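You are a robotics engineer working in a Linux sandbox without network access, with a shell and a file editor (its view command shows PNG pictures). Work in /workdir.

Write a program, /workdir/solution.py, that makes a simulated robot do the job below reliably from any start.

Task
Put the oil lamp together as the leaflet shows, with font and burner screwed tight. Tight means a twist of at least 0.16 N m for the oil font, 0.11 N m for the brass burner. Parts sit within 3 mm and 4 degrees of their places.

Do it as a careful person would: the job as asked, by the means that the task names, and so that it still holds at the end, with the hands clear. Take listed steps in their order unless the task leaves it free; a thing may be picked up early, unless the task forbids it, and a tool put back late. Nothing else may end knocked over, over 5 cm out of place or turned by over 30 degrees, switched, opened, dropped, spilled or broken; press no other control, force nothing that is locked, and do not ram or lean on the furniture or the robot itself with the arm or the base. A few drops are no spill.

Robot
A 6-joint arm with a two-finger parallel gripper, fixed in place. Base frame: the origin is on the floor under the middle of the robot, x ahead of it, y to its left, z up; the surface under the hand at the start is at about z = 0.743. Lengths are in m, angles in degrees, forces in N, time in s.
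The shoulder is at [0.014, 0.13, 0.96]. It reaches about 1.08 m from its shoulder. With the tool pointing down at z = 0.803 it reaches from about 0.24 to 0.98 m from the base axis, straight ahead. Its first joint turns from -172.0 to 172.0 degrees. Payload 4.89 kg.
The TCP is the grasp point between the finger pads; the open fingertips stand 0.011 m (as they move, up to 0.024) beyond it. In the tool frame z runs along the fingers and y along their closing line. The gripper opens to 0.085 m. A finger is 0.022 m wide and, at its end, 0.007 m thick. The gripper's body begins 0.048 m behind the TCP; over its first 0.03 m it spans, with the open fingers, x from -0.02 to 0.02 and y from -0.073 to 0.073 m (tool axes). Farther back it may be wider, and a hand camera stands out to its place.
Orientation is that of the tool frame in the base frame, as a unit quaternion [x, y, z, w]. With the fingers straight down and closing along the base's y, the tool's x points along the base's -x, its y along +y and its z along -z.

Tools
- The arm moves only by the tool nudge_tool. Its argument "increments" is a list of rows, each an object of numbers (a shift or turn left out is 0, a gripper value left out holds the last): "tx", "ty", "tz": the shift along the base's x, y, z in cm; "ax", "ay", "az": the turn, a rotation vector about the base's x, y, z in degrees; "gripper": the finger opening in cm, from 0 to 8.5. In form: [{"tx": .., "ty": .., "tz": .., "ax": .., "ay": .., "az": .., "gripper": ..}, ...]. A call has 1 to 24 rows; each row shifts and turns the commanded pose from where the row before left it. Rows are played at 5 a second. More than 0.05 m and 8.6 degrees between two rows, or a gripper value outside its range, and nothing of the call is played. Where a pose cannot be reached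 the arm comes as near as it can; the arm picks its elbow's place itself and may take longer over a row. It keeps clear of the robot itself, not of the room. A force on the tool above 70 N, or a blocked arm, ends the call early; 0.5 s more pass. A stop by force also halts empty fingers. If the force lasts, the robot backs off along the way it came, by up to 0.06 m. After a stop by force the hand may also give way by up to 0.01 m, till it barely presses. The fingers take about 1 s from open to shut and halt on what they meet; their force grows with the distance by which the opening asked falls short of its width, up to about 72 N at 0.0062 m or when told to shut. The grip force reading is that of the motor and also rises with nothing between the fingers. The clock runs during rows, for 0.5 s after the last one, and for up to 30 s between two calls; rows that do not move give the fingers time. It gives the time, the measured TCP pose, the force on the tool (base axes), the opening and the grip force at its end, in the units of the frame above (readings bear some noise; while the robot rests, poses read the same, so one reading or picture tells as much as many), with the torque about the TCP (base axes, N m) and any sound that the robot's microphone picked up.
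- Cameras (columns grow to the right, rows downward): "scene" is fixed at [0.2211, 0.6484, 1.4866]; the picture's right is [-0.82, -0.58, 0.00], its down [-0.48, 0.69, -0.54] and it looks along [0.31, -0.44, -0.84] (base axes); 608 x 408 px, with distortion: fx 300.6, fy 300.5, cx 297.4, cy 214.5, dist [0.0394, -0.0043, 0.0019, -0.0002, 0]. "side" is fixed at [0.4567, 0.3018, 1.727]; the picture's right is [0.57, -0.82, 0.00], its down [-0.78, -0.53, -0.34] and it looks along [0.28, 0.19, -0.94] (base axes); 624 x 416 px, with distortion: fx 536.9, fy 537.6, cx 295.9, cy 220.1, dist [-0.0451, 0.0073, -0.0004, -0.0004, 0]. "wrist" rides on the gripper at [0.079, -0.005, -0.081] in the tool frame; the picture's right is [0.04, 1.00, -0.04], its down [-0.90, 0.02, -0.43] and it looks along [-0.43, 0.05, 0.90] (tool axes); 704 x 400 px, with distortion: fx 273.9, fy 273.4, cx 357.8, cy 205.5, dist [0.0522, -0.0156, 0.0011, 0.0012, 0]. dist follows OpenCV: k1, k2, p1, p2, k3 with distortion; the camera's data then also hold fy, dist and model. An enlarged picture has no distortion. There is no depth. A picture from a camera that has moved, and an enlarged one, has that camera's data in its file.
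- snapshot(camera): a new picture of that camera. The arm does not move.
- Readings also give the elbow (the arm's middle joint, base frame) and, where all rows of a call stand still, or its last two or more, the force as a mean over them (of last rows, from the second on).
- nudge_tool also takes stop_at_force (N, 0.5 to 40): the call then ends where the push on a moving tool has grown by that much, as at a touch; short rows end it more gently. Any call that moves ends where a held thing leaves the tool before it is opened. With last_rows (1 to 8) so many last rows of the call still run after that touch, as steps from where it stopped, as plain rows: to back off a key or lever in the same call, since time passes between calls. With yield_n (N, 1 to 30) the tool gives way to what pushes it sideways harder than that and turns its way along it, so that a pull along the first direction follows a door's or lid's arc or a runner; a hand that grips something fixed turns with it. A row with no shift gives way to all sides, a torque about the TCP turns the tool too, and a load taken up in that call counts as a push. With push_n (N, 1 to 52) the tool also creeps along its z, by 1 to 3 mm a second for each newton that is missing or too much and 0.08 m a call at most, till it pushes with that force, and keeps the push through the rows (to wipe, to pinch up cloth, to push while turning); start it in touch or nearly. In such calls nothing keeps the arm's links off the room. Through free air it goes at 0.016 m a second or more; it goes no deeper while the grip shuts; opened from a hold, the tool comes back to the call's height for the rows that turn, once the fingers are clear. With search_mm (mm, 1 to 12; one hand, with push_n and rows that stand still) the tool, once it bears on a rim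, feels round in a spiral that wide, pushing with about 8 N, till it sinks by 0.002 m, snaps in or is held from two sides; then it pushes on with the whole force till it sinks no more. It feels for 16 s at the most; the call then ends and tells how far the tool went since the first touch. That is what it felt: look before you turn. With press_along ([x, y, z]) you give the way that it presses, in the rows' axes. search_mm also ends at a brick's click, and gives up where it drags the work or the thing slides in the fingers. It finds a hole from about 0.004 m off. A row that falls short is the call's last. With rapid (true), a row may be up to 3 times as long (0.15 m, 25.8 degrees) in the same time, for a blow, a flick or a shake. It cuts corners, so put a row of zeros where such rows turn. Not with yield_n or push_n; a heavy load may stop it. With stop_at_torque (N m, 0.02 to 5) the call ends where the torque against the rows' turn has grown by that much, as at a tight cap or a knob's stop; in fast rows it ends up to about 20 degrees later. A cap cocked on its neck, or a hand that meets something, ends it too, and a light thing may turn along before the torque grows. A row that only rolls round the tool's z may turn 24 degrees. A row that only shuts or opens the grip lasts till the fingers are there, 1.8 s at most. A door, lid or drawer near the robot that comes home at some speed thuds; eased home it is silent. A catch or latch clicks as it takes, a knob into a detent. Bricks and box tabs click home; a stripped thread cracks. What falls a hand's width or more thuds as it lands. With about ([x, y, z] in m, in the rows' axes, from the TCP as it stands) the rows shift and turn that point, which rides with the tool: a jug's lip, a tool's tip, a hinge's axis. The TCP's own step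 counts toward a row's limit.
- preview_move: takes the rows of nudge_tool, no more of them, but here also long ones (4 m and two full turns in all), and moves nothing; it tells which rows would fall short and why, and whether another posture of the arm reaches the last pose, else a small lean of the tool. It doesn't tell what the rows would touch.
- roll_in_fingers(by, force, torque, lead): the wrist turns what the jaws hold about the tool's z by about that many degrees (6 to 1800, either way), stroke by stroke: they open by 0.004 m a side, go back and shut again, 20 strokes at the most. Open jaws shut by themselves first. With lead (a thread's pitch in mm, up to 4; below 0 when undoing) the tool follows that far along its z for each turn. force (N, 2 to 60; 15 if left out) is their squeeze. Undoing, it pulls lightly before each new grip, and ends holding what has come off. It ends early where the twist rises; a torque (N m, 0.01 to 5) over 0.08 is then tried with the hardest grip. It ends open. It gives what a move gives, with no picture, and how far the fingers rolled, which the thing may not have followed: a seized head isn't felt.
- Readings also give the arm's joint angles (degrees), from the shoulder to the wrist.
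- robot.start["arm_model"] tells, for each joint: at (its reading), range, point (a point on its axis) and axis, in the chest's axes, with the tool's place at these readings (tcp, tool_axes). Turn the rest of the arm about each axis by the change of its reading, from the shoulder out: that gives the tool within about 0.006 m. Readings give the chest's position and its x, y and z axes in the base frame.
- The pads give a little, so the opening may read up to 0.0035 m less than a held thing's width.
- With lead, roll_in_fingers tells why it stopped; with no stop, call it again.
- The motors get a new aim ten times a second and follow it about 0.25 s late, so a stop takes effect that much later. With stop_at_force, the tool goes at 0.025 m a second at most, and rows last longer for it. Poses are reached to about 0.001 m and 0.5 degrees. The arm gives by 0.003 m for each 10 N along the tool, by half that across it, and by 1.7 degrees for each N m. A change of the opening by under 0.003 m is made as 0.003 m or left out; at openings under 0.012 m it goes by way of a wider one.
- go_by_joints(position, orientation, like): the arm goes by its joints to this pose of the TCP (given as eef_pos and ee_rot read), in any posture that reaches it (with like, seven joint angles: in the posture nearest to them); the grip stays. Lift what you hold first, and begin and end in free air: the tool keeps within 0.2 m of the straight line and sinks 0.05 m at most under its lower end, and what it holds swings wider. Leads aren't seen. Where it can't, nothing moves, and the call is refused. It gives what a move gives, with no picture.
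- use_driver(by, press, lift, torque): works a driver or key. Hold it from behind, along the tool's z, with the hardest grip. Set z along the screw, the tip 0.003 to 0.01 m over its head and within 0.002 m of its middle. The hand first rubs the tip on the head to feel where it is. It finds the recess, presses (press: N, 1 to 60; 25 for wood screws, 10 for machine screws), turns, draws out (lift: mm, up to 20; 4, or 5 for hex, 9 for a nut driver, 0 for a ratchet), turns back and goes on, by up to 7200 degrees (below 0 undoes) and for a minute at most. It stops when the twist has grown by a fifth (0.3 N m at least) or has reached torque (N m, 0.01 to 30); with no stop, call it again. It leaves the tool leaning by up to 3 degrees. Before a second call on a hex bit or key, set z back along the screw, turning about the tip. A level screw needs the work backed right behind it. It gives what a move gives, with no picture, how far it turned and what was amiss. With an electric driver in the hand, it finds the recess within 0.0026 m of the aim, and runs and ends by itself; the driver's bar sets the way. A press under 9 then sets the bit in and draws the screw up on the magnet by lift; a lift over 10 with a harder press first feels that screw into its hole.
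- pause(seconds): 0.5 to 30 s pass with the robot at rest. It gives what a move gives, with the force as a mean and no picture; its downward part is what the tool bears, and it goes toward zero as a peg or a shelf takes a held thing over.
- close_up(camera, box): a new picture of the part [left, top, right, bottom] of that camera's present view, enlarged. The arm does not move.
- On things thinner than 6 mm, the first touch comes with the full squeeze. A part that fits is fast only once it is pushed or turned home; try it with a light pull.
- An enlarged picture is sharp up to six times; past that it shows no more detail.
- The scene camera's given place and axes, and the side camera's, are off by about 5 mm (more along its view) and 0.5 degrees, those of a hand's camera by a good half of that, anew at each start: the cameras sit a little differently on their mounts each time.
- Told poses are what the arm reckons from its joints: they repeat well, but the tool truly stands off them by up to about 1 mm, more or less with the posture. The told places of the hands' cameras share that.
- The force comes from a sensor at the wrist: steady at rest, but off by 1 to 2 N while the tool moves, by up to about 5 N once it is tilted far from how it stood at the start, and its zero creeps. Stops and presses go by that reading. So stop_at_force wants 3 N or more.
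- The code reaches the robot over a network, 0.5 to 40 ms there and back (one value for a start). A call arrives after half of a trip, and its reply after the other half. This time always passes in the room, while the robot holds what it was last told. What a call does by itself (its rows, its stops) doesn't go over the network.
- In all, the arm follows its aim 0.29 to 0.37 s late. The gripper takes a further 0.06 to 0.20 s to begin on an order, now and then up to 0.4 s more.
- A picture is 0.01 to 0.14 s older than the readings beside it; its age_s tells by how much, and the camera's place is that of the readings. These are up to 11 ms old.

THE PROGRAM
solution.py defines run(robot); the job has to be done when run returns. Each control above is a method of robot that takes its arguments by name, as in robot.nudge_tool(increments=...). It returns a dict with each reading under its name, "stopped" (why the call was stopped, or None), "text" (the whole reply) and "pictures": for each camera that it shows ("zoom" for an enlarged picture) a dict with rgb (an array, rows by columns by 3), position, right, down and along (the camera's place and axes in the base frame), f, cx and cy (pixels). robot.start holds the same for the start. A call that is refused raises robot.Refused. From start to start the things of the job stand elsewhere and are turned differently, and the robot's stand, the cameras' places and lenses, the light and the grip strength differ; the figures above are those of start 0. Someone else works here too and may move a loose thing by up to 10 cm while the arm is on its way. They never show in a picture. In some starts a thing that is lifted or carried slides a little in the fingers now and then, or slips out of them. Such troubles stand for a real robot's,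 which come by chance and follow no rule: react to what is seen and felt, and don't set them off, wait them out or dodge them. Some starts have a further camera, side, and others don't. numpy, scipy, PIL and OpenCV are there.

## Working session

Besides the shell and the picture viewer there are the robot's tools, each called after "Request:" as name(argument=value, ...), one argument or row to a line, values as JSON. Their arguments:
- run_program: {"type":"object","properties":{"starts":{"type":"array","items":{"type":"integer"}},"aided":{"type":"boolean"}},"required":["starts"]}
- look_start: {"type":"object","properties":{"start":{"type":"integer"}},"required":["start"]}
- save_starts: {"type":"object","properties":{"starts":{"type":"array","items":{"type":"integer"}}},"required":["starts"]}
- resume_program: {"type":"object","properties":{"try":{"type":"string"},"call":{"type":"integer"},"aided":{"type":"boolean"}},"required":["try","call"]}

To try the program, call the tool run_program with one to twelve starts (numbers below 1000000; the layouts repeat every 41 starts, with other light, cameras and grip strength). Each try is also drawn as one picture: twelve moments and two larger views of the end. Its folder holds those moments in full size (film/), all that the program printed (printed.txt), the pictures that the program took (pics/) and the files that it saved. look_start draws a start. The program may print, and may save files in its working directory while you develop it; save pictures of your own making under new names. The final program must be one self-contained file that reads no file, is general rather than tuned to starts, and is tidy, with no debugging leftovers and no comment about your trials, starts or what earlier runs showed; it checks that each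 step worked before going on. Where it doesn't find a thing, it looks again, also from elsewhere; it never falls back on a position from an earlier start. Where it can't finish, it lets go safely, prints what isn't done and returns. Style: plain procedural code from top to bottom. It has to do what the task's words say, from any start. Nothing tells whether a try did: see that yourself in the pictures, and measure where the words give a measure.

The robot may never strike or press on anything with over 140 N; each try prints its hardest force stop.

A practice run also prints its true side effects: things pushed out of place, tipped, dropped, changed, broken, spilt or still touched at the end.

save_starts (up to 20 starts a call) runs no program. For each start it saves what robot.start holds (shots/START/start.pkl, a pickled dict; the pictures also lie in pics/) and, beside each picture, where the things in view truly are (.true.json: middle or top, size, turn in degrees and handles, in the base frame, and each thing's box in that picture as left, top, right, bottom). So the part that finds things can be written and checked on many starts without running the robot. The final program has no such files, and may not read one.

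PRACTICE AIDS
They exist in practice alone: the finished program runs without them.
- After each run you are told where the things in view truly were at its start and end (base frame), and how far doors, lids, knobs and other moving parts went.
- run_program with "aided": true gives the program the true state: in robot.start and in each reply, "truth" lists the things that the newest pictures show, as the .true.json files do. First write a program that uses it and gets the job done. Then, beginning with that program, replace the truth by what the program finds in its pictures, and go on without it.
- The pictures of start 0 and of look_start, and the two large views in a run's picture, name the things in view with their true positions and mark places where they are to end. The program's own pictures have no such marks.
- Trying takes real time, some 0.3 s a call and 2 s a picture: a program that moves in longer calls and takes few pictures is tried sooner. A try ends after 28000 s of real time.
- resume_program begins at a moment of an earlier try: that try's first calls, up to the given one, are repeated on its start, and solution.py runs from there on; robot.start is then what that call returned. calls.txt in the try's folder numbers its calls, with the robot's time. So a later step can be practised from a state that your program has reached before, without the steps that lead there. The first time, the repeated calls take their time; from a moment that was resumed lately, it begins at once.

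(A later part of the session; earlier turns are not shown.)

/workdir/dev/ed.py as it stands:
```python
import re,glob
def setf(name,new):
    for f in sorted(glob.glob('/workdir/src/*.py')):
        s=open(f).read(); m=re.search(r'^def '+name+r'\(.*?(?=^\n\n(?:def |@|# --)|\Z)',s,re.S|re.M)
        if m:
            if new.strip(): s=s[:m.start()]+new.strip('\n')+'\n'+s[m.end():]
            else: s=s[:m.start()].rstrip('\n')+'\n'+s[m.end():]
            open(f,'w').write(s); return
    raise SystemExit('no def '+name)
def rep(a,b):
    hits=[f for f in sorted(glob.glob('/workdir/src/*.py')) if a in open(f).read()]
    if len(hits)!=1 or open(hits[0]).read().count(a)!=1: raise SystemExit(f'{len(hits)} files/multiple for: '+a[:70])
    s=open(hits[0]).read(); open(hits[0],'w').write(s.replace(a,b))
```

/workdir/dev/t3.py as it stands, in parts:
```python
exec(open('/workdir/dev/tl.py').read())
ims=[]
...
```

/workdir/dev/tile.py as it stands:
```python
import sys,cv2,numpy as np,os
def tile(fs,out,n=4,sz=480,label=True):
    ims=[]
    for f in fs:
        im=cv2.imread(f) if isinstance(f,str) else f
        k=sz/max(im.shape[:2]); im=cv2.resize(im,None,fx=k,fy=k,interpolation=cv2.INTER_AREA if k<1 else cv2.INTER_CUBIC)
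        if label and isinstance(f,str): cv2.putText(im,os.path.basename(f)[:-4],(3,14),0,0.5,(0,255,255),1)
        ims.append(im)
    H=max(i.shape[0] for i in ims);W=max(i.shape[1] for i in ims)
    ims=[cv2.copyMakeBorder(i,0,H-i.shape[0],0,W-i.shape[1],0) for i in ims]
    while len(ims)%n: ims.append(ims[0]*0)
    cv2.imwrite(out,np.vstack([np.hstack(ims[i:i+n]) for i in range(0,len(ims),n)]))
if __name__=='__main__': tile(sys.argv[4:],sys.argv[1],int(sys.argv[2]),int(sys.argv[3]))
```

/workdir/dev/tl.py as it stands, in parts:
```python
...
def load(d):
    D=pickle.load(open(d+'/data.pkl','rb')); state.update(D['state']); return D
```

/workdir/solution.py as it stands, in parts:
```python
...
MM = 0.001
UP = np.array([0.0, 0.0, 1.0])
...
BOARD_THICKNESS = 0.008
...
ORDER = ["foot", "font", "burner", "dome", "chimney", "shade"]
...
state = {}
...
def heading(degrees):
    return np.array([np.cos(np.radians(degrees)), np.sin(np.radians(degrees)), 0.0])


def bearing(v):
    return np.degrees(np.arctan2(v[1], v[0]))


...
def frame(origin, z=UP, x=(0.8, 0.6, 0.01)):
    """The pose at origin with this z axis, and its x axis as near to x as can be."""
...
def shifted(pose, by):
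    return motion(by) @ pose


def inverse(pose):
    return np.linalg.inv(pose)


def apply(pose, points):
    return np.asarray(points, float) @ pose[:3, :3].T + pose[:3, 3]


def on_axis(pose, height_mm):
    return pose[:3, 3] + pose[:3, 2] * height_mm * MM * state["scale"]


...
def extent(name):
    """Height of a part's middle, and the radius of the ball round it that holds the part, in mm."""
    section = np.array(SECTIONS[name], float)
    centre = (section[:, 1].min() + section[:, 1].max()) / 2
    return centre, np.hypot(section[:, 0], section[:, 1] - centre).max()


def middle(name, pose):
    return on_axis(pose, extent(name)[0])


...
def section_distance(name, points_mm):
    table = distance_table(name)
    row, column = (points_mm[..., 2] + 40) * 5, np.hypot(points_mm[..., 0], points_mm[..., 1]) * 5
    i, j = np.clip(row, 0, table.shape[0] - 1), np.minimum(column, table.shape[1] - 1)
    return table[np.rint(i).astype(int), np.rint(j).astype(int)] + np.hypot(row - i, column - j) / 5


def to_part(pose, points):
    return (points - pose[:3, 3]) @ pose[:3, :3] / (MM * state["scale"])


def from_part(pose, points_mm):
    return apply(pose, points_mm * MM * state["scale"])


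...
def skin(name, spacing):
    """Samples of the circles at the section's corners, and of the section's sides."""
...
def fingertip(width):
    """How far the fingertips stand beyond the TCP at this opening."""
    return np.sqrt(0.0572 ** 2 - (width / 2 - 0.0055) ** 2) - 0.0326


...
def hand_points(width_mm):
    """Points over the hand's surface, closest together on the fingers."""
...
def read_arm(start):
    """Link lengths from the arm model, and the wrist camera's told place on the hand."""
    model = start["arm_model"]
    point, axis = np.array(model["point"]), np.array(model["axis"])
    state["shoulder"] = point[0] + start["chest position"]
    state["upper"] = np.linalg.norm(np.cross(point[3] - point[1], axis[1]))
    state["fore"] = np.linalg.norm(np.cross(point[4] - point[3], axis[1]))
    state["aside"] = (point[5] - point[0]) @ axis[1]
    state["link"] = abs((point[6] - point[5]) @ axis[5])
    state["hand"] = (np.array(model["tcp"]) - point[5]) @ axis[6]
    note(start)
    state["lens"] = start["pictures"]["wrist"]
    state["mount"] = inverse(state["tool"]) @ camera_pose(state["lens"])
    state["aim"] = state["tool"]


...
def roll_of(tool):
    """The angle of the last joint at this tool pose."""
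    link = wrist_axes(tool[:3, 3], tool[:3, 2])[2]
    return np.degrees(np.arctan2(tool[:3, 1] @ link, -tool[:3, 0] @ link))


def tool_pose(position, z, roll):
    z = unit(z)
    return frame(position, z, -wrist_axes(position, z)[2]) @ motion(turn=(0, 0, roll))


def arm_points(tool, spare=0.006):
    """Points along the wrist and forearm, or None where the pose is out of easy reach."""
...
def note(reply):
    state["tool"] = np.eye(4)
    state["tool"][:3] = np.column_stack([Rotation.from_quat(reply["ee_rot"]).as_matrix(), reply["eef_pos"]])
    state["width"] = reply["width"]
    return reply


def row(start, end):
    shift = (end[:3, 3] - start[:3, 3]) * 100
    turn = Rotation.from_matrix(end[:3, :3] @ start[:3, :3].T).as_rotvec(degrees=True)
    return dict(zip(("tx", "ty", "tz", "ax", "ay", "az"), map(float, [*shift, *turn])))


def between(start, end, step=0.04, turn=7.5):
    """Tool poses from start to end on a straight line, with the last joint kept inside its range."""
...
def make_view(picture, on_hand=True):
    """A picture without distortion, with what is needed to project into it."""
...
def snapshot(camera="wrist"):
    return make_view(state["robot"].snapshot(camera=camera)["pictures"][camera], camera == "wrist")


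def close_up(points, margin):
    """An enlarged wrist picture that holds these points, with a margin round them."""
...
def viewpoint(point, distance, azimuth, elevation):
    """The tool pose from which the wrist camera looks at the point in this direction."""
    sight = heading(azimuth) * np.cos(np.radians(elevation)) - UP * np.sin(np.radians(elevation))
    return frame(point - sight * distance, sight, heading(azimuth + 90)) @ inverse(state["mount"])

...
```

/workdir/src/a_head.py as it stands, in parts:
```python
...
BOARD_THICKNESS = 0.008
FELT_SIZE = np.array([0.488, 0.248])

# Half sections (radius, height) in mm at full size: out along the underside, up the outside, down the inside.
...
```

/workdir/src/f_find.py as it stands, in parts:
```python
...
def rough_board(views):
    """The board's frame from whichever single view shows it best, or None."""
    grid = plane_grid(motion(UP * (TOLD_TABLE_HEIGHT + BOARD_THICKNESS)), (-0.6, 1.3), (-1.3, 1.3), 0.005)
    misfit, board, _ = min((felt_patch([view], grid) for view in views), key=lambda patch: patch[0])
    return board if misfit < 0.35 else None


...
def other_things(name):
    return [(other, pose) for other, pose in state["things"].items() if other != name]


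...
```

View /workdir/start0/pics/000_side.png

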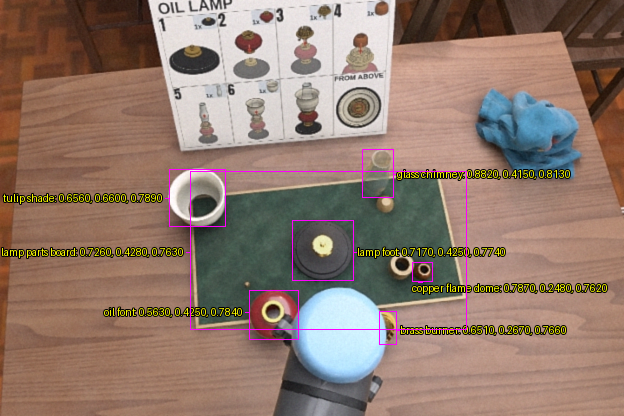

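```bash
cd /workdir && cat dev/e5.py; ls runs/009_start1 runs/009_start1/pics | head -60; cat shots/1/pics/*side*.true.json | head -c 2500
```

```text
import pickle
def play(poses, rest=2, **kw):
    chain=[state['aim']]+poses+[poses[-1]]*rest
    rows=[row(a,b) for a,b in zip(chain,chain[1:])]
    for i in range(0,len(rows),24):
        r=note(state['robot'].nudge_tool(increments=rows[i:i+24],**kw))
        if r['stopped'] or 'out of reach' in r['text']: print(r['text'])
    state['aim']=poses[-1]
    print('err',np.round(list(row(state['aim'],state['tool']).values()),2),'roll',round(roll_of(state['tool']),1),r['joint angles'])
def go(t): play(between(state['aim'],t))
def run(robot):
    state.update(robot=robot,scale=1,mount_error=np.zeros(6),calibrated=False); read_arm(robot.start)
    T={t['name'].split()[-1]:t for t in robot.start['truth']}
    out=dict(T=T,state={k:v for k,v in state.items() if k!='robot'},survey=[],start=robot.start)
    side=make_view(robot.start['pictures']['side'],False)
    g=np.stack(np.meshgrid(np.arange(0,1.2,.005),np.arange(0,1.1,.005),[0.75]),-1)[:,:,0]
    c=sample(side['rgb'],project(side,g)).astype(float); m=((c[...,1]>1.12*c[...,0])&(c[...,1]>0.97*c[...,2])&in_sight(side,project(side,g))).astype('u1')
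    n,lab,st,_=cv2.connectedComponentsWithStats(cv2.morphologyEx(m,cv2.MORPH_CLOSE,np.ones((9,9)))); k=1+st[1:,4].argmax()
    rect=cv2.minAreaRect(g[lab==k][:,:2].astype('f4')); print(rect); C=np.array([*rect[0],0.75]); b=bearing(C)
    go(shifted(state['aim'],UP*(1.08-state['aim'][2,3])))
    for lat,fw,d,az,el in [(0,-0.03,0.55,0,70),(0.08,0.05,0.42,-45,60),(0.1,-0.05,0.38,0,72),(-0.1,-0.05,0.38,0,72),(-0.08,0.05,0.42,45,60)]:
        t=viewpoint(C+heading(b+90)*lat+heading(b)*fw,d,b+az,el)
        while arm_points(t,0.02) is None: t=shifted(t,-heading(bearing(t[:3,3]))*0.01); print('pull')
        go(t); out['survey'].append(snapshot())
    if CLOSE:
      for n in ORDER:
        P=np.array(T[n]['centre']); b=bearing(P); out[n]=[]
        vs=[(0.24,-45,60),(0.24,0,78),(0.26,45,48)]
        if n=='foot': vs=[(0.2,-100,64),(0.2,0,64),(0.2,100,64),(0.3,170,70),(0.24,0,85),(0.27,20,45)]
        for d,az,el in vs:
            t=viewpoint(P,d+(0.04 if n in('chimney','shade') else 0),b+az,el)
            while arm_points(t,0.02) is None: t=shifted(t,-heading(bearing(t[:3,3]))*0.01)
            go(shifted(state['aim'],UP*max(0,0.93-state['aim'][2,3]))); go(shifted(t,UP*max(0,0.93-t[2,3]))); go(t)
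            out[n].append(close_up(P[None],extent(n)[1]*MM+0.008))
    pickle.dump(out,open('data.pkl','wb'))
runs/009_start1:
calls.txt
data.pkl
film
film.png
pics
printed.txt
solution.py

runs/009_start1/pics:
000_scene.json
000_scene.png
000_side.json
000_side.png
000_wrist.json
000_wrist.png
003_wrist.json
003_wrist.png
006_wrist.json
006_wrist.png
008_wrist.json
008_wrist.png
010_wrist.json
010_wrist.png
013_wrist.json
013_wrist.png
018_zoom.json
018_zoom.png
023_zoom.json
023_zoom.png
028_zoom.json
028_zoom.png
033_zoom.json
033_zoom.png
039_zoom.json
039_zoom.png
044_zoom.json
044_zoom.png
049_zoom.json
049_zoom.png
054_zoom.json
054_zoom.png
059_zoom.json
059_zoom.png
064_zoom.json
064_zoom.png
069_zoom.json
069_zoom.png
074_zoom.json
074_zoom.png
079_zoom.json
079_zoom.png
084_zoom.json
084_zoom.png
089_zoom.json
089_zoom.png
094_zoom.json
094_zoom.png
099_zoom.json
099_zoom.png
{"time_s": 0.0, "things": [{"name": "lamp foot", "centre": [0.506, 0.551, 0.777], "size": [0.116, 0.116, 0.047], "yaw": 156.0, "tilt": 0, "foot_top_z": [0.754, 0.801], "box": [277, 218, 333, 271]}, {"name": "copper flame dome", "centre": [0.65, 0.536, 0.765], "size": [0.033, 0.031, 0.023], "yaw": 13.0, "tilt": 0, "foot_top_z": [0.754, 0.777], "box": [346, 191, 361, 207]}, {"name": "glass chimney", "centre": [0.744, 0.557, 0.816], "size": [0.052, 0.052, 0.125], "yaw": -51.0, "tilt": 0, "foot_top_z": [0.754, 0.878], "box": [362, 129, 387, 173]}, {"name": "tulip shade", "centre": [0.481, 0.727, 0.792], "size": [0.102, 0.102, 0.076], "yaw": 50.0, "tilt": 0, "foot_top_z": [0.754, 0.83], "box": [204, 166, 256, 218]}, {"name": "oil font", "centre": [0.357, 0.698, 0.787], "size": [0.086, 0.086, 0.066], "yaw": -120.0, "tilt": 0, "foot_top_z": [0.754, 0.82], "box": [180, 228, 223, 269]}, {"name":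 "brass burner", "centre": [0.646, 0.407, 0.785], "size": [0.066, 0.072, 0.062], "yaw": -73.0, "tilt": 0, "foot_top_z": [0.754, 0.816], "box": [387, 214, 420, 249]}]}
```

```bash
cd /workdir && python3 dev/tile.py /tmp/a.png 3 620 runs/009_start1/pics/{064,069,074,079,084,089}_zoom.png
```

```text
(no output)
```

View /tmp/a.png

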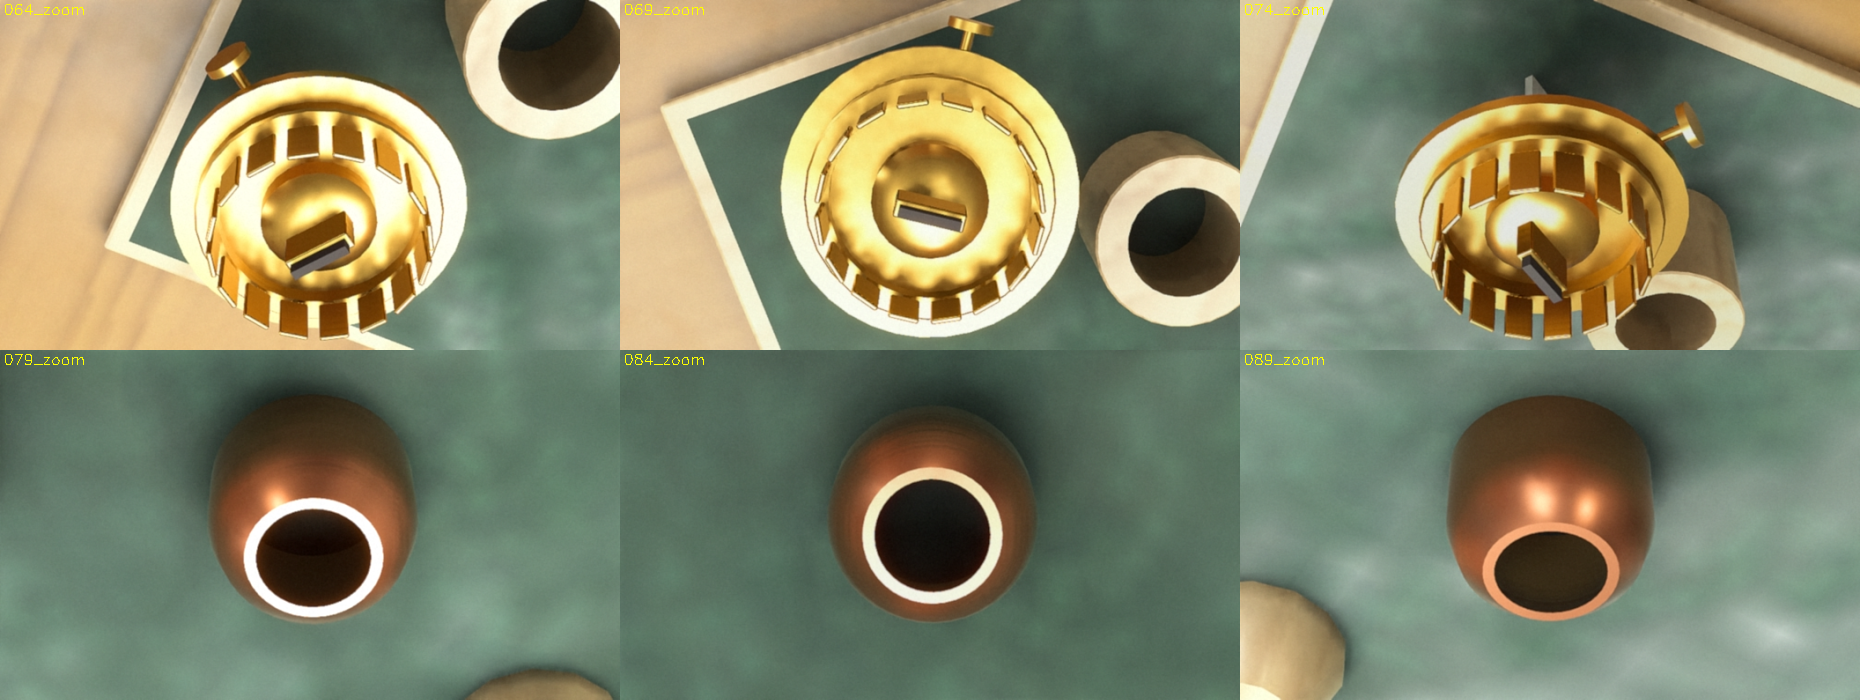

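```bash
cd /workdir && cat > src/g_move.py <<'EOF'


# ---------------------------------------------------------------- moving

def off_board(points):
    local = abs(apply(inverse(state["board"]), points)[..., 1::-1])
    return np.max(local - (FELT_SIZE / 2 + BOARD_RIM) * state["scale"], -1)


def part_distance(name, pose, points):
    local = to_part(pose, points)
    return np.min([section_distance(shape, local) for shape in [name] + ["knob"] * (name == "burner")], 0) * MM * state["scale"]


def free_space(points, skip=None):
    """How far each point is from the table, the board, the leaflet and all things but the one to skip."""
    forward, sideways, height = apply(inverse(state["board"]), points).T
    front, right, left = state["leaflet"]
    leaflet = np.max([(front - forward) * 0.87 + height * 0.5, right - sideways, sideways - left, height - LEAFLET_HEIGHT], 0)
    return np.min([height + BOARD_THICKNESS, np.maximum(height, off_board(points)), leaflet - 0.01]
                  + [part_distance(*thing, points) for thing in other_things(skip)], 0)


def clearance(tool, width, skip=None):
    """How far hand and arm stay from everything at this pose; below zero also where it is out of reach."""
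    arm = arm_points(tool)
    if arm is None or abs(roll_of(tool)) > ROLL_LIMIT:
        return -1.0
    room = free_space(np.vstack([arm, apply(tool, hand_points(round(width / MM)))]), skip)
    return min(room[:len(arm)].min() - ARM_RADIUS, room[len(arm):].min())


def part_points(name, pose):
    return from_part(pose, skin(name, 6.0)[0][:, :3])


def within_reach(tool):
    """The nearest pose, toward the robot or away from it, that the arm reaches with ease."""
    out = heading(bearing(tool[:3, 3] - state["shoulder"]))
    nearby = (shifted(tool, out * step) for step in sorted(np.arange(-40, 40) * 0.01, key=abs))
    return next((pose for pose in nearby if arm_points(pose, 0.012) is not None), tool)


def play(poses, rest=0, **options):
    """Go through the tool poses, then stand still for so many rows."""
    chain = [state["tool"], *poses] + poses[-1:] * rest
    rows = [row(a, b) for a, b in zip(chain, chain[1:])]
    for first in range(0, len(rows), 24):
        reply = note(state["robot"].nudge_tool(increments=rows[first:first + 24], **options))
        if reply["stopped"]:
            break
    return reply


def slide(target, step=0.02, rest=0, **options):
    return play(between(state["tool"], target, step, 5.0), rest, **options)


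def grip(width):
    return note(state["robot"].nudge_tool(increments=[{"gripper": float(np.clip(width * 100, 0, 8.5))}, {}]))


def route(target):
    """Tool poses to the target: straight if that is clear, else over the lowest arch that is."""
    def room(tool):
        held = [free_space(part_points(name, tool @ pose)).min() for name, pose in state["held"].items()]
        return min([clearance(tool, state["width"]), *held])

    start, routes = state["tool"], []
    wanted = min(0.025, 0.8 * room(start), 0.8 * room(target))
    lower = min(start[2, 3], target[2, 3])
    for height in np.arange(lower, max(start[2, 3], target[2, 3], state["board"][2, 3] + 0.45), 0.03):
        corners = [start, *[within_reach(shifted(end, UP * (height - end[2, 3]))) for end in (start, target)
                            if end[2, 3] < height], target]
        legs = list(zip(corners, corners[1:]))
        routes.append((min(room(tool) for leg in legs for tool in between(*leg, 0.02, 10.0)), legs))
        if routes[-1][0] >= max(wanted, 0.002):
            break
    return [tool for leg in max(routes, key=lambda entry: entry[0])[1] for tool in between(*leg, 0.025 if state["held"] else 0.04)]


def travel(target):
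    return play(route(target), 2)
EOF
python3 - <<'EOF'
import sys; sys.path.insert(0,'/workdir/dev')
from ed import *
rep('FELT_SIZE = np.array([0.488, 0.248])\n','BOARD_RIM = 0.006\nFELT_SIZE = np.array([0.488, 0.248])\nLEAFLET_HEIGHT = 0.28\nARM_RADIUS = 0.05\nROLL_LIMIT = 168\n')
rep('    state["aim"] = state["tool"]\n','')
EOF
cat > dev/common.py <<'EOF'

import pickle,os
np.set_printoptions(precision=4,suppress=True,linewidth=200)
def log(*a):
    with open('log.txt','a') as f: print(*a,file=f)
def brief(r): return f"t{r['time_s']:.0f} p{np.array(r['eef_pos'])} F{np.round(r['ft_force'],1)} T{np.round(r['wrist_torque'],3)} w{r['width']:.4f} g{r['finger_force']} j6 {r['joint angles'][-1]} {r['stopped'] or ''}"
def save(tag,**kw):
    pickle.dump(dict(state={k:v for k,v in state.items() if k!='robot'},**kw),open(tag+'.pkl','wb'))
def slim(v): return {k:v[k] for k in ('rgb','lens','told','on_hand','tool','free')}
EOF
cat > dev/e7.py <<'EOF'

def views_of(name,P,plan):
    out=[]
    for d,az,el in plan:
        travel(within_reach(viewpoint(P,d,bearing(P)+az,el))); out.append(close_up(P[None],extent(name)[1]*MM+0.008))
    return out
def locate(name):
    p=state['things'][name]
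    V=views_of(name,middle(name,p),[(.24,-45,60),(.24,0,78),(.26,45,48)])
    p,s=fit(name,p,V,[6,4,3,2,1.5,1,1,.7,.7],other_things(name)); state['things'][name]=p; log(name,p[:3,3],p[:3,2],round(s,2)); return p
def setup(robot):
    state.update(robot=robot,scale=1,mount_error=np.zeros(6),calibrated=False,held={}); read_arm(robot.start)
    T={t['name'].split()[-1]:t for t in robot.start['truth']}
    state['things']={n:frame([*T[n]['centre'][:2],T[n]['foot_top_z'][0]]) for n in ORDER}
    state['scale']=T['chimney']['size'][2]/0.1256
    b=rough_board([make_view(robot.start['pictures']['side'],False)]); b[2,3]=T['foot']['foot_top_z'][0]; state['board']=b; state['leaflet']=(.18,-.3,.3)
    travel(shifted(state['tool'],UP*0.06))
    p=state['things']['foot']
    V=views_of('foot',middle('foot',p),[(.2,-100,64),(.2,0,64),(.2,100,64),(.3,140,70),(.24,0,85),(.27,20,45)])
    p,s=fit('foot',p,V,[6,4,3,2,1.5,1,1,.7,.7],other_things('foot'),calibrate=True); state['things']['foot']=p; state['calibrated']=True
    log('foot',p[:3,3],p[:3,2],s,state['scale'],state['mount_error'])
def axial(name,zlo,r,roll=0):
    p=state['things'][name]; w=2*r*MM*state['scale']
    t=tool_pose(on_axis(p,zlo)+UP*fingertip(w),-UP,roll)
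    travel(shifted(t,UP*0.05)); grip(w+0.016); log('down',brief(slide(t,0.01,2))); log('shut',brief(grip(0)))
    state['held']={name:inverse(state['tool'])@state['things'].pop(name)}
    log('up',brief(slide(shifted(state['tool'],UP*0.03),0.01,2)))
def in_hand(name):
    p=state['tool']@state['held'][name]; v=close_up(part_points(name,p),0.006)
    q,s=fit(name,p,[v],[3,2,1.5,1,.7,.5,.5],stiffness=(0.3,0.3)); state['held'][name]=inverse(state['tool'])@q
    log('in hand',state['held'][name][:3,3],state['held'][name][:3,2],'was',(inverse(state['tool'])@p)[:3,3],s); return slim(v),q
def run(robot):
    setup(robot); locate('font'); axial('font',56,18.9); I=[in_hand('font')]
    foot=state['things']['foot']; h=state['held']['font']
    def at(z,roll): 
        t=tool_pose(on_axis(foot,z)+UP*0.08,-UP,roll); return shifted(t,on_axis(foot,z)-(t@state['held']['font'])[:3,3])
    def H(): return to_part(foot,(state['tool']@state['held']['font'])[:3,3]).round(2)
    travel(at(60,-150)); I.append(in_hand('font')); slide(at(54,-150),0.01,2); save('s1',I=I)
    r=slide(at(30,-150),0.001,0,stop_at_force=5); log('touch',H(),brief(r))
    for k in range(10):
        r=note(robot.nudge_tool(increments=[{'az':-7.5}]*4,push_n=5,stop_at_torque=0.15)); log('turn',H(),brief(r))
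        if r['stopped']: break
    log(r['text'])
    robot.snapshot(camera='wrist')
    for k in range(3):
        r=note(robot.roll_in_fingers(by=360,force=40,torque=0.22,lead=1.5)); log('roll',H(),r['text'])
        if r['stopped']: break
    state['things']['font']=frame((state['tool']@state['held'].pop('font'))[:3,3]); grip(0.06); slide(shifted(state['tool'],UP*0.05))
    p=locate('font'); log('seat',to_part(foot,p[:3,3])); save('s2')
EOF
cat src/[a-g]_*.py dev/common.py dev/e7.py > solution.py
```

```text
(no output)
```

Request:
run_program(
  starts=[1],
  aided=true,
)

```text
start 1: the program ran to its end; ended at 149 s after 50 calls; force stops 0; side effects: none; picture: runs/011_start1/film.png
truly, at the start (base frame, m): lamp foot middle [0.506, 0.551, 0.777], turned 156.0 degrees; copper flame dome middle [0.65, 0.536, 0.765], turned 13.0 degrees; glass chimney middle [0.744, 0.557, 0.816], turned -51.0 degrees; tulip shade middle [0.481, 0.727, 0.792], turned 50.0 degrees; oil font middle [0.357, 0.698, 0.787], turned -120.0 degrees; brass burner middle [0.646, 0.407, 0.785], turned -73.0 degrees
truly, at the end (base frame, m): lamp foot middle [0.507, 0.551, 0.777], turned 126.0 degrees; copper flame dome middle [0.65, 0.536, 0.765], turned 13.0 degrees; glass chimney middle [0.744, 0.557, 0.816], turned -51.0 degrees; tulip shade middle [0.481, 0.727, 0.792], turned 50.0 degrees; oil font middle [0.507, 0.551, 0.823], turned 150.0 degrees; brass burner middle [0.646, 0.407, 0.785], turned -73.0 degrees; lamp parts board middle [0.564, 0.599, 0.766], turned -40.0 degrees
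```

```bash
cd /workdir && cat runs/011_start1/log.txt
```

```text
foot [0.5059 0.5506 0.753 ] [0.0008 0.0012 1.    ] 0.5418277597537994 0.9940005394010822 [ 0.0005  0.0003  0.0022 -0.1024 -0.2022 -0.1037]
font [0.3571 0.6976 0.7535] [ 0.0026 -0.0011  1.    ] 0.72
down t38 p[0.3568 0.6976 0.8325] F[-0.4  0.5  0. ] T[-0.07 -0.05  0.01] w0.0530 g0.0 j6 -0.2 
shut t40 p[0.357  0.6975 0.8327] F[-0.3  0.6  0. ] T[-0.08 -0.03  0.  ] w0.0378 g76.6 j6 -0.2 
up t42 p[0.3571 0.6971 0.862 ] F[-0.8  0.8 -3. ] T[-0.11 -0.1  -0.03] w0.0378 g76.9 j6 -0.2 
in hand [-0.0006 -0.0008  0.0794] [ 0.0052  0.0079 -1.    ] was [-0.0004 -0.0003  0.0792] 0.6391341642363942
in hand [-0.0008 -0.0005  0.0789] [ 0.0057  0.0042 -1.    ] was [-0.0006 -0.0008  0.0794] 0.6118058213980266
touch [ 0.21  0.14 41.08] t52 p[0.5063 0.5507 0.8727] F[-0.9  0.8 -2.6] T[-0.04 -0.05 -0.01] w0.0378 g76.5 j6 -149.9 stopped in row 15: the force on the tool changed by as much as was asked; the commanded pose now lies on the row's line, as far along as the tool got
turn [ 0.2   0.22 40.99] t53 p[0.5065 0.5506 0.8726] F[-4.5 -0.2  3. ] T[-0.46 -0.01  0.01] w0.0378 g76.8 j6 -119.9 
turn [ 0.31  0.14 40.88] t55 p[0.5065 0.5505 0.8725] F[-4.4 -1.   3.1] T[-0.4   0.01  0.03] w0.0378 g76.5 j6 -90.2 
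turn [ 0.75  0.12 40.69] t56 p[0.5065 0.5505 0.8723] F[-4.8 -2.2  2.9] T[-0.12 -0.01  0.02] w0.0378 g76.9 j6 -60.2 
turn [ 0.86 -0.04 40.58] t58 p[0.5064 0.5505 0.8722] F[-4.5 -2.2  3.2] T[-0.07  0.    0.01] w0.0378 g77.0 j6 -30.1 
turn [ 0.91 -0.36 40.48] t59 p[0.5064 0.5506 0.8721] F[-4.1 -1.4  3.4] T[-0.15  0.16  0.03] w0.0378 g76.5 j6 -0.3 
turn [ 1.03 -0.47 40.38] t60 p[0.5064 0.5508 0.872 ] F[-3.6  1.6  0.5] T[-0.12 -0.02  0.03] w0.0378 g76.8 j6 29.9 
turn [ 0.86 -0.7  40.18] t62 p[0.5064 0.5509 0.8718] F[-4.3  1.1  2.8] T[-0.11 -0.04  0.02] w0.0378 g76.5 j6 59.7 
turn [ 0.72 -0.57 40.28] t64 p[0.5066 0.5513 0.8719] F[-4.7 -0.2  2.5] T[ 0.25 -0.03  0.01] w0.0378 g77.0 j6 89.7 
turn [ 0.74 -0.56 40.18] t65 p[0.5068 0.5513 0.8718] F[-1.5  2.4  5. ] T[-0.19  0.07  0.03] w0.0378 g76.9 j6 119.9 
turn [ 0.72 -0.35 40.08] t66 p[0.507  0.5513 0.8717] F[-1.9  3.3  2.1] T[-0.24 -0.02  0.02] w0.0378 g76.7 j6 149.9 
time_s: 66.4
eef_pos: [0.507, 0.5513, 0.8717]
ee_rot: [0.818, 0.576, 0.003, 0.001]
ft_force: [-1.9, 3.3, 2.1]
wrist_torque: [-0.24, -0.02, 0.02]
width: 0.0378
finger_force: 76.7
joint angles: [40.1, 36.4, 0.0, 82.4, 119.1, 90.1, 149.9]
elbow: [0.2489, 0.1682, 1.302]
joints allow a turn about the tool's z of: [20.0, -320.0]
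chest position: [-0.0001, 0.0001, 0.96]
chest axes: [[1.0, 0.0, 0.0001], [0.0, 1.0, 0.0], [-0.0001, 0.0, 1.0]]
roll [ 0.25 -0.94 39.07] time_s: 97.4
eef_pos: [0.5068, 0.5508, 0.8707]
ee_rot: [0.819, 0.574, 0.003, 0.003]
ft_force: [-0.1, 0.5, -0.4]
mean force: [-0.14, 0.6, -0.33]
wrist_torque: [-0.07, -0.01, -0.02]
width: 0.0569
finger_force: 0.1
joint angles: [40.2, 36.4, 0.0, 82.5, 119.2, 90.4, 150.2]
elbow: [0.2478, 0.1681, 1.3021]
chest position: [0.0, 0.0001, 0.96]
chest axes: [[1.0, 0.0, 0.0], [0.0, 1.0, 0.0], [0.0, 0.0, 1.0]]
fingers rolled: 360.0
strokes: 3
roll [ 2.39 -1.83 38.5 ] time_s: 139.8
eef_pos: [0.5067, 0.5509, 0.8701]
ee_rot: [-0.229, 0.973, -0.003, 0.008]
ft_force: [-0.5, 0.3, -0.5]
mean force: [-0.53, 0.4, -0.49]
wrist_torque: [-0.03, -0.06, 0.01]
width: 0.0569
finger_force: 0.0
joint angles: [40.3, 36.4, 0.0, 82.9, 119.9, 90.6, 13.8]
elbow: [0.2478, 0.1681, 1.3021]
chest position: [0.0, 0.0001, 0.96]
chest axes: [[1.0, 0.0, 0.0], [0.0, 1.0, 0.0], [0.0, 0.0, 1.0]]
fingers rolled: 257.0
strokes: 4
stopped: the twist at the wrist rose to the torque asked for
font [0.5062 0.5504 0.7899] [0.0049 0.0011 1.    ] 0.71
seat [ 0.0206 -0.4039 37.1692]
```

View /workdir/runs/011_start1/film.png

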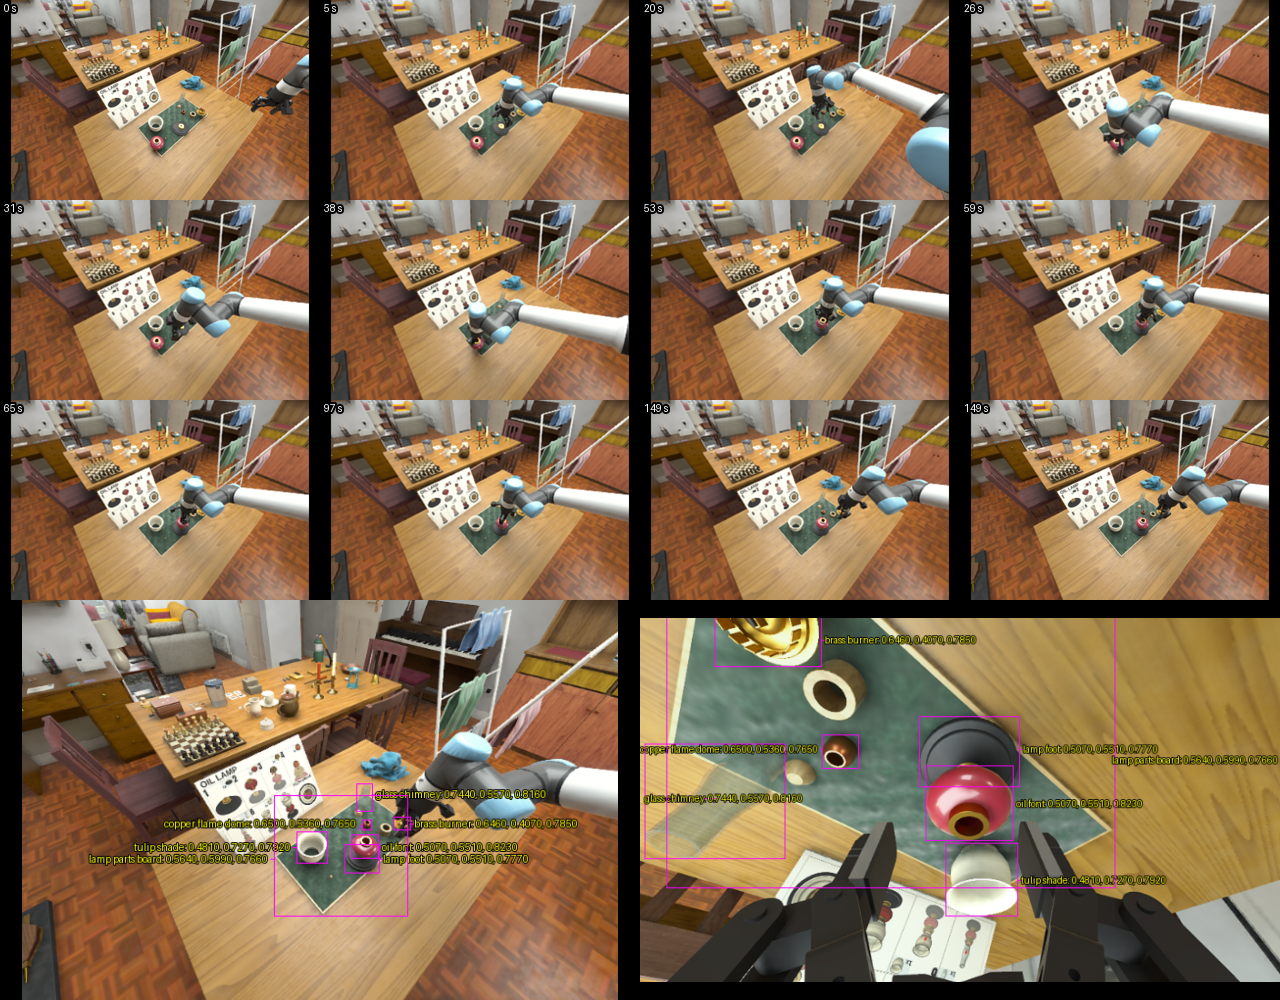

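```bash
cd /workdir && cut -c1-150 runs/011_start1/calls.txt | sed -n '24,34p'
python3 - <<'EOF'
s=open('/workdir/dev/e7.py').read()
s=s[:s.index('def run(robot)')]
open('/workdir/dev/e7lib.py','w').write(s)
EOF
cat > dev/e8.py <<'EOF'
def at(name,base,z,roll):
    t=tool_pose(on_axis(base,z)+UP*0.08,-UP,roll); return shifted(t,on_axis(base,z)-(t@state['held'][name])[:3,3])
def screw(name,base,w,tq):
    robot=state['robot']
    def H(): return to_part(base,(state['tool']@state['held'][name])[:3,3]).round(2)
    for k in range(6):
        r=note(robot.nudge_tool(increments=[{'az':-12.5}]*24,push_n=5,stop_at_torque=0.08)); log('turn',H(),brief(r))
        if r['stopped']: break
        grip(w+0.012); r=note(robot.nudge_tool(increments=[{'az':20}]*15)); log('back',brief(r)); log('shut',brief(grip(0)))
    log(r['text'])
    for k in range(14):
        r=note(robot.nudge_tool(increments=[{'az':-1}]*3+[{}]*2,push_n=5)); log('tight',H(),brief(r))
        if abs(r['wrist_torque'][2])>tq: break
    state['things'][name]=frame((state['tool']@state['held'].pop(name))[:3,3]); log('open',brief(grip(w+0.016))); slide(shifted(state['tool'],UP*0.05))
    p=locate(name); log('seat',to_part(base,p[:3,3]))
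def run(robot):
    state.update(pickle.load(open('/workdir/runs/011_start1/s1.pkl','rb'))['state'],robot=robot); note(robot.start)
    foot=state['things']['foot']
    r=slide(at('font',foot,30,-150),0.001,0,stop_at_force=5); log('touch',brief(r))
    screw('font',foot,0.038,0.6)
    locate('burner'); axial('burner',50.5,23.9); I=[in_hand('burner')]; font=state['things']['font']
    travel(at('burner',font,80,-150)); I.append(in_hand('burner')); slide(at('burner',font,72,-150),0.01,2); slide(at('burner',font,52,-150),0.003,2,stop_at_force=5)
    r=slide(at('burner',font,30,-150),0.001,0,stop_at_force=5); log('touch',to_part(font,(state['tool']@state['held']['burner'])[:3,3]),brief(r))
    screw('burner',font,0.048,0.25); save('s3',I=I)
EOF
cat src/[a-g]_*.py dev/common.py dev/e7lib.py dev/e8.py > solution.py
```

```text
24 41.5 s nudge_tool
25 41.5 s close_up
26 46.7 s nudge_tool
27 46.7 s close_up
28 48.0 s nudge_tool
29 51.6 s nudge_tool
30 53.1 s nudge_tool
31 54.6 s nudge_tool
32 56.1 s nudge_tool
33 57.5 s nudge_tool
34 59.0 s nudge_tool
```

Request:
resume_program(
  try="011_start1",
  call=28,
  aided=true,
)

```text
start 1: the program ran to its end; ended at 212 s after 76 calls; force stops 0; side effects: none; picture: runs/012_start1/film.png
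truly, at the start (base frame, m): lamp foot middle [0.506, 0.551, 0.777], turned 156.0 degrees; copper flame dome middle [0.65, 0.536, 0.765], turned 13.0 degrees; glass chimney middle [0.744, 0.557, 0.816], turned -51.0 degrees; tulip shade middle [0.481, 0.727, 0.792], turned 50.0 degrees; oil font middle [0.357, 0.698, 0.787], turned -120.0 degrees; brass burner middle [0.646, 0.407, 0.785], turned -73.0 degrees
truly, at the end (base frame, m): lamp foot middle [0.511, 0.546, 0.777], turned 128.0 degrees; copper flame dome middle [0.652, 0.534, 0.765], turned 13.0 degrees; glass chimney middle [0.745, 0.555, 0.816], turned -51.0 degrees; tulip shade middle [0.482, 0.724, 0.792], turned 50.0 degrees; oil font middle [0.511, 0.546, 0.823], turned 150.0 degrees; brass burner middle [0.509, 0.547, 0.857], turned -119.0 degrees; lamp parts board middle [0.565, 0.597, 0.766], turned -39.0 degrees
```

```bash
cd /workdir && cat runs/012*/log.txt | cut -c1-190 | grep -v -E '^(chest|elbow|joint|ee_rot|time_s|eef|width|finger|ft_)'; tail -3 runs/012*/calls.txt
```

```text
touch t52 p[0.5064 0.5508 0.8727] F[-0.9  0.8 -2.6] T[-0.04 -0.05 -0.01] w0.0378 g77.3 j6 -149.9 stopped in row 15: the force on the tool changed by as much as was asked; the commanded pose 
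turn [ 0.12 -0.1  39.68] t57 p[0.5066 0.5511 0.8713] F[-4.2  0.9  2.8] T[-0.06 -0.01  0.02] w0.0378 g77.2 j6 149.8 
back t63 p[0.5069 0.5504 0.8691] F[ 0.   0.8 -0.8] T[-0.12  0.    0.01] w0.0499 g0.1 j6 -150.1 
shut t65 p[0.5068 0.5507 0.8692] F[-0.2  1.3 -0.4] T[-0.06 -0.02 -0.01] w0.0374 g80.3 j6 -150.1 
turn [-0.5  -0.42 36.36] t70 p[0.5065 0.551  0.868 ] F[-1.5  3.7  3.2] T[-0.13 -0.07  0.02] w0.0374 g81.1 j6 150.0 
back t76 p[0.5069 0.5505 0.8658] F[-0.9  0.6 -0.9] T[-0.07 -0.12  0.01] w0.0499 g0.1 j6 -150.1 
shut t77 p[0.5069 0.5509 0.8676] F[-1.1  1.   3. ] T[-0.19 -0.05  0.  ] w0.0374 g81.0 j6 -150.0 
turn [-0.31 -0.53 34.85] t83 p[0.5068 0.5509 0.8665] F[ 0.   1.7 -0.1] T[-0.17 -0.02  0.01] w0.0374 g80.3 j6 149.9 stopped in row 24: the torque grew by the amount asked; the commanded pose 
wrist_torque: [-0.17, -0.02, 0.01]
stopped in row 24: the torque grew by the amount asked; the commanded pose is now the measured one
tight [-0.24 -0.54 34.75] t85 p[0.5069 0.5509 0.8664] F[-1.3  0.3  4.1] T[-0.1  -0.1   0.09] w0.0374 g80.7 j6 152.7 
tight [-0.16 -0.24 34.75] t87 p[0.5069 0.551  0.8664] F[-0.9 -0.8  5.6] T[-0.03  0.04  0.11] w0.0374 g80.4 j6 155.6 
tight [-0.18 -0.35 34.75] t88 p[0.5069 0.551  0.8664] F[-0.1  0.2  6.3] T[-0.15  0.16  0.13] w0.0374 g80.5 j6 158.7 
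tight [-0.15 -0.14 34.75] t90 p[0.5069 0.551  0.8664] F[-1.2 -0.8  6.1] T[-0.04 -0.01  0.13] w0.0374 g80.8 j6 161.7 
tight [-0.06 -0.15 34.75] t92 p[0.507  0.551  0.8664] F[-0.5  0.6  3.4] T[-0.16  0.03  0.1 ] w0.0374 g80.6 j6 164.6 
tight [ 0.15 -0.   34.75] t94 p[0.5071 0.5512 0.8664] F[-0.5  0.7  4.1] T[-0.17 -0.01  0.42] w0.0374 g80.6 j6 166.9 
tight [ 0.38  0.01 34.75] t95 p[0.5073 0.5513 0.8664] F[-1.2 -0.5  5.7] T[-0.06 -0.01  0.4 ] w0.0374 g80.5 j6 170.0 
tight [ 0.5  -0.05 34.75] t97 p[0.5073 0.5512 0.8664] F[-0.7 -0.1  3.7] T[-0.12 -0.01  0.4 ] w0.0374 g80.1 j6 173.3 
tight [ 0.8  -0.2  34.55] t98 p[0.5077 0.5511 0.8662] F[-0.7  2.3  3.5] T[-0.1  -0.08  0.33] w0.0374 g80.7 j6 174.7 
tight [ 1.17 -0.71 34.65] t99 p[0.5083 0.5509 0.8663] F[-3.1  4.   3.5] T[-0.12 -0.13  0.16] w0.0374 g80.5 j6 175.2 
tight [ 1.23 -1.13 34.65] t100 p[0.5086 0.5506 0.8663] F[-4.3  7.   5.2] T[-0.16 -0.11  0.  ] w0.0374 g81.0 j6 175.4 
tight [ 0.77 -2.42 34.75] t101 p[0.509  0.5493 0.8664] F[-3.6  7.4  5.5] T[-0.22 -0.01 -0.02] w0.0374 g80.5 j6 175.4 
tight [ 0.83 -4.35 34.55] t102 p[0.5102 0.5478 0.8662] F[-4.4  6.2  5.8] T[-0.24  0.05 -0.01] w0.0374 g80.6 j6 175.6 
tight [ 0.59 -6.68 34.85] t102 p[0.5114 0.5458 0.8665] F[-2.5  4.7  5.1] T[-0.17  0.06 -0.03] w0.0374 g80.8 j6 175.5 
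open t104 p[0.5113 0.5459 0.8665] F[ 0.1  0.6 -0.7] T[-0.1   0.02  0.  ] w0.0538 g0.0 j6 175.6 
font [0.5104 0.5456 0.7899] [ 0.0052 -0.0011  1.    ] 0.7
seat [ 0.5048 -6.8141 37.1215]
burner [0.6498 0.4061 0.753 ] [ 0.005  -0.0025  1.    ] 0.66
down t132 p[0.6503 0.4058 0.8252] F[-0.6  0.8  0. ] T[-0.12 -0.08  0.  ] w0.0640 g0.1 j6 -0.2 
shut t134 p[0.6502 0.4059 0.8253] F[-0.4 -0.1  0.4] T[ 0.01 -0.06 -0.02] w0.0523 g76.5 j6 0.0 
up t136 p[0.6499 0.4057 0.8553] F[-0.3  0.6 -1.9] T[-0.08 -0.03 -0.02] w0.0523 g76.3 j6 0.0 
in hand [-0.0001  0.0004  0.0723] [-0.0026 -0.0107 -0.9999] was [0.0001 0.0006 0.0723] 0.516735453555617
in hand [-0.0002  0.0004  0.072 ] [-0.0011 -0.0094 -1.    ] was [-0.0001  0.0004  0.0723] 0.5393109454867051
touch [-0.0819 -0.2151 40.115 ] t151 p[0.511  0.5455 0.9017] F[-0.6 -2.5 -1. ] T[0.03 0.06 0.02] w0.0523 g76.5 j6 -149.8 stopped in row 13: the force on the tool changed by as much as was as
turn [ 0.09 -0.56 38.91] t156 p[0.5111 0.5454 0.9005] F[-1.1 -1.3  3.4] T[0.02 0.   0.02] w0.0523 g76.7 j6 150.1 
back t162 p[0.511  0.5459 0.8978] F[ 0.   0.8 -0.1] T[-0.11  0.    0.  ] w0.0601 g0.0 j6 -150.1 
shut t163 p[0.5111 0.5455 0.8981] F[ 0.1  0.4 -0.1] T[-0.1   0.02  0.01] w0.0526 g76.1 j6 -149.9 
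turn [ 0.56 -0.49 35.39] t169 p[0.5111 0.5457 0.897 ] F[-0.6 -0.2  3.4] T[-0.09  0.01  0.02] w0.0526 g76.6 j6 150.1 
back t174 p[0.5112 0.5461 0.8948] F[-0.1  0.3 -0.1] T[-0.05 -0.01  0.01] w0.0608 g0.2 j6 -149.9 
shut t176 p[0.5113 0.5456 0.8964] F[-0.6  0.3  2.8] T[-0.16  0.    0.01] w0.0526 g74.1 j6 -150.0 
turn [ 0.76 -0.28 33.68] t181 p[0.511  0.5459 0.8953] F[-0.8  0.6  3.8] T[-0.21 -0.01  0.07] w0.0526 g74.1 j6 149.9 
back t187 p[0.511  0.5461 0.8931] F[-0.2  0.5 -1. ] T[-0.07 -0.01 -0.02] w0.0597 g0.0 j6 -149.9 
shut t188 p[0.5116 0.5458 0.8953] F[-0.6  0.4  3.6] T[-0.22  0.02  0.06] w0.0526 g72.2 j6 -150.1 
turn [ 0.78 -0.52 33.78] t190 p[0.5118 0.546  0.8954] F[-0.9  0.9  0.2] T[-0.13 -0.13 -0.07] w0.0526 g71.7 j6 -132.4 stopped in row 4: the torque grew by the amount asked; the commanded pose
wrist_torque: [-0.13, -0.13, -0.07]
stopped in row 4: the torque grew by the amount asked; the commanded pose is now the measured one
tight [ 0.78 -0.5  33.78] t191 p[0.5118 0.546  0.8954] F[-0.5  0.3  3.6] T[-0.16  0.03  0.09] w0.0526 g71.6 j6 -130.7 
tight [ 0.77 -0.48 33.78] t193 p[0.5118 0.546  0.8954] F[-1.1  0.3  3.7] T[-0.15 -0.04  0.11] w0.0526 g71.4 j6 -127.9 
tight [ 0.86 -0.56 33.68] t195 p[0.5118 0.546  0.8953] F[-1.4 -0.9  5.9] T[-0.02 -0.01  0.12] w0.0526 g71.8 j6 -124.8 
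tight [ 0.86 -0.54 33.68] t196 p[0.5118 0.546  0.8953] F[-0.4 -0.3  6.1] T[-0.12  0.11  0.1 ] w0.0526 g71.4 j6 -121.8 
tight [ 0.85 -0.52 33.68] t198 p[0.5118 0.546  0.8953] F[-0.9  0.4  5.6] T[-0.23  0.02  0.4 ] w0.0526 g71.3 j6 -119.2 
open t200 p[0.5118 0.546  0.8953] F[ 0.1  1.4 -0.7] T[-0.2   0.01 -0.01] w0.0636 g0.1 j6 -119.3 
burner [0.511  0.5457 0.8258] [0.004  0.0014 1.    ] 0.67
seat [ 0.3919 -0.1033 36.1368]
102 208.8 s close_up
103 211.6 s nudge_tool
104 211.6 s close_up
```

```bash
cd /workdir && python3 - <<'EOF'
s=open('/workdir/dev/e8.py').read()
open('/workdir/dev/e7lib.py','a').write(s[:s.index('def screw')])
EOF
cat > dev/e9.py <<'EOF'
def run(robot):
    state.update(pickle.load(open('/workdir/runs/012_start1/s3.pkl','rb'))['state'],robot=robot); note(robot.start)
    B=frame(state['things']['burner'][:3,3]); I=[]
    def H(n): 
        p=state['tool']@state['held'][n]; return to_part(B,p[:3,3]).round(2)
    p=locate('dome'); t=tool_pose(p[:3,3]+UP*fingertip(0.033),-UP,0); travel(shifted(t,UP*0.06)); grip(0.045)
    for z in (4,8,10,12,14):
        slide(shifted(t,UP*z*MM),0.01,2); log(z,brief(grip(0))); grip(0.042)
    slide(shifted(t,UP*0.06)); axial('dome',7.5,16.5); I.append(in_hand('dome'))
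    travel(at('dome',B,80,0)); I.append(in_hand('dome')); slide(at('dome',B,68,0),0.01,2)
    r=slide(at('dome',B,44,0),0.001,0,stop_at_force=4); log('touch',H('dome'),brief(r)); I.append(in_hand('dome'))
    slide(shifted(state['tool'],UP*0.001),0.01,1); log(brief(grip(0.04))); state['things']['dome']=frame(on_axis(B,46)); state['held']={}
    slide(shifted(state['tool'],UP*0.04)); p=locate('dome'); log('seat',to_part(B,p[:3,3]))
    locate('chimney'); axial('chimney',98,18.1); I.append(in_hand('chimney'))
    travel(at('chimney',B,90,0)); I.append(in_hand('chimney')); slide(at('chimney',B,75,0),0.01,2)
    r=slide(at('chimney',B,40,0),0.001,0,stop_at_force=4); log('touch',H('chimney'),brief(r))
    for f in (5,10,15):
        r=note(robot.nudge_tool(increments=[{}]*5,push_n=f)); log('push',H('chimney'),brief(r), r['text'].split('\n')[-1])
    log(brief(slide(shifted(state['tool'],UP*0.004),0.01,1))); log(H('chimney'),brief(grip(0.055))); state['things']['chimney']=frame(on_axis(B,46)); state['held']={}
    slide(shifted(state['tool'],UP*0.05)); p=locate('chimney'); log('seat',to_part(B,p[:3,3])); locate('shade'); save('s4',I=I)
EOF
cat src/[a-g]_*.py dev/common.py dev/e7lib.py dev/e9.py > solution.py
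```

```text
(no output)
```

Request:
resume_program(
  try="012_start1",
  call=104,
  aided=true,
)

```text
start 1: the program ran to its end; ended at 330 s after 79 calls; force stops 0; side effects: none; picture: runs/013_start1/film.png
truly, at the start (base frame, m): lamp foot middle [0.506, 0.551, 0.777], turned 156.0 degrees; copper flame dome middle [0.65, 0.536, 0.765], turned 13.0 degrees; glass chimney middle [0.744, 0.557, 0.816], turned -51.0 degrees; tulip shade middle [0.481, 0.727, 0.792], turned 50.0 degrees; oil font middle [0.357, 0.698, 0.787], turned -120.0 degrees; brass burner middle [0.646, 0.407, 0.785], turned -73.0 degrees
truly, at the end (base frame, m): lamp foot middle [0.51, 0.548, 0.777], turned 115.0 degrees; copper flame dome middle [0.511, 0.545, 0.867], turned 19.0 degrees; glass chimney middle [0.516, 0.538, 0.909], turned -42.0 degrees; tulip shade middle [0.482, 0.724, 0.792], turned 50.0 degrees; oil font middle [0.51, 0.548, 0.823], turned 138.0 degrees; brass burner middle [0.599, 0.399, 0.77], turned -53.0 degrees; lamp parts board middle [0.565, 0.597, 0.766], turned -39.0 degrees; oil lamp leaflet middle [0.651, 0.929, 0.878], turned -37.0 degrees
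```

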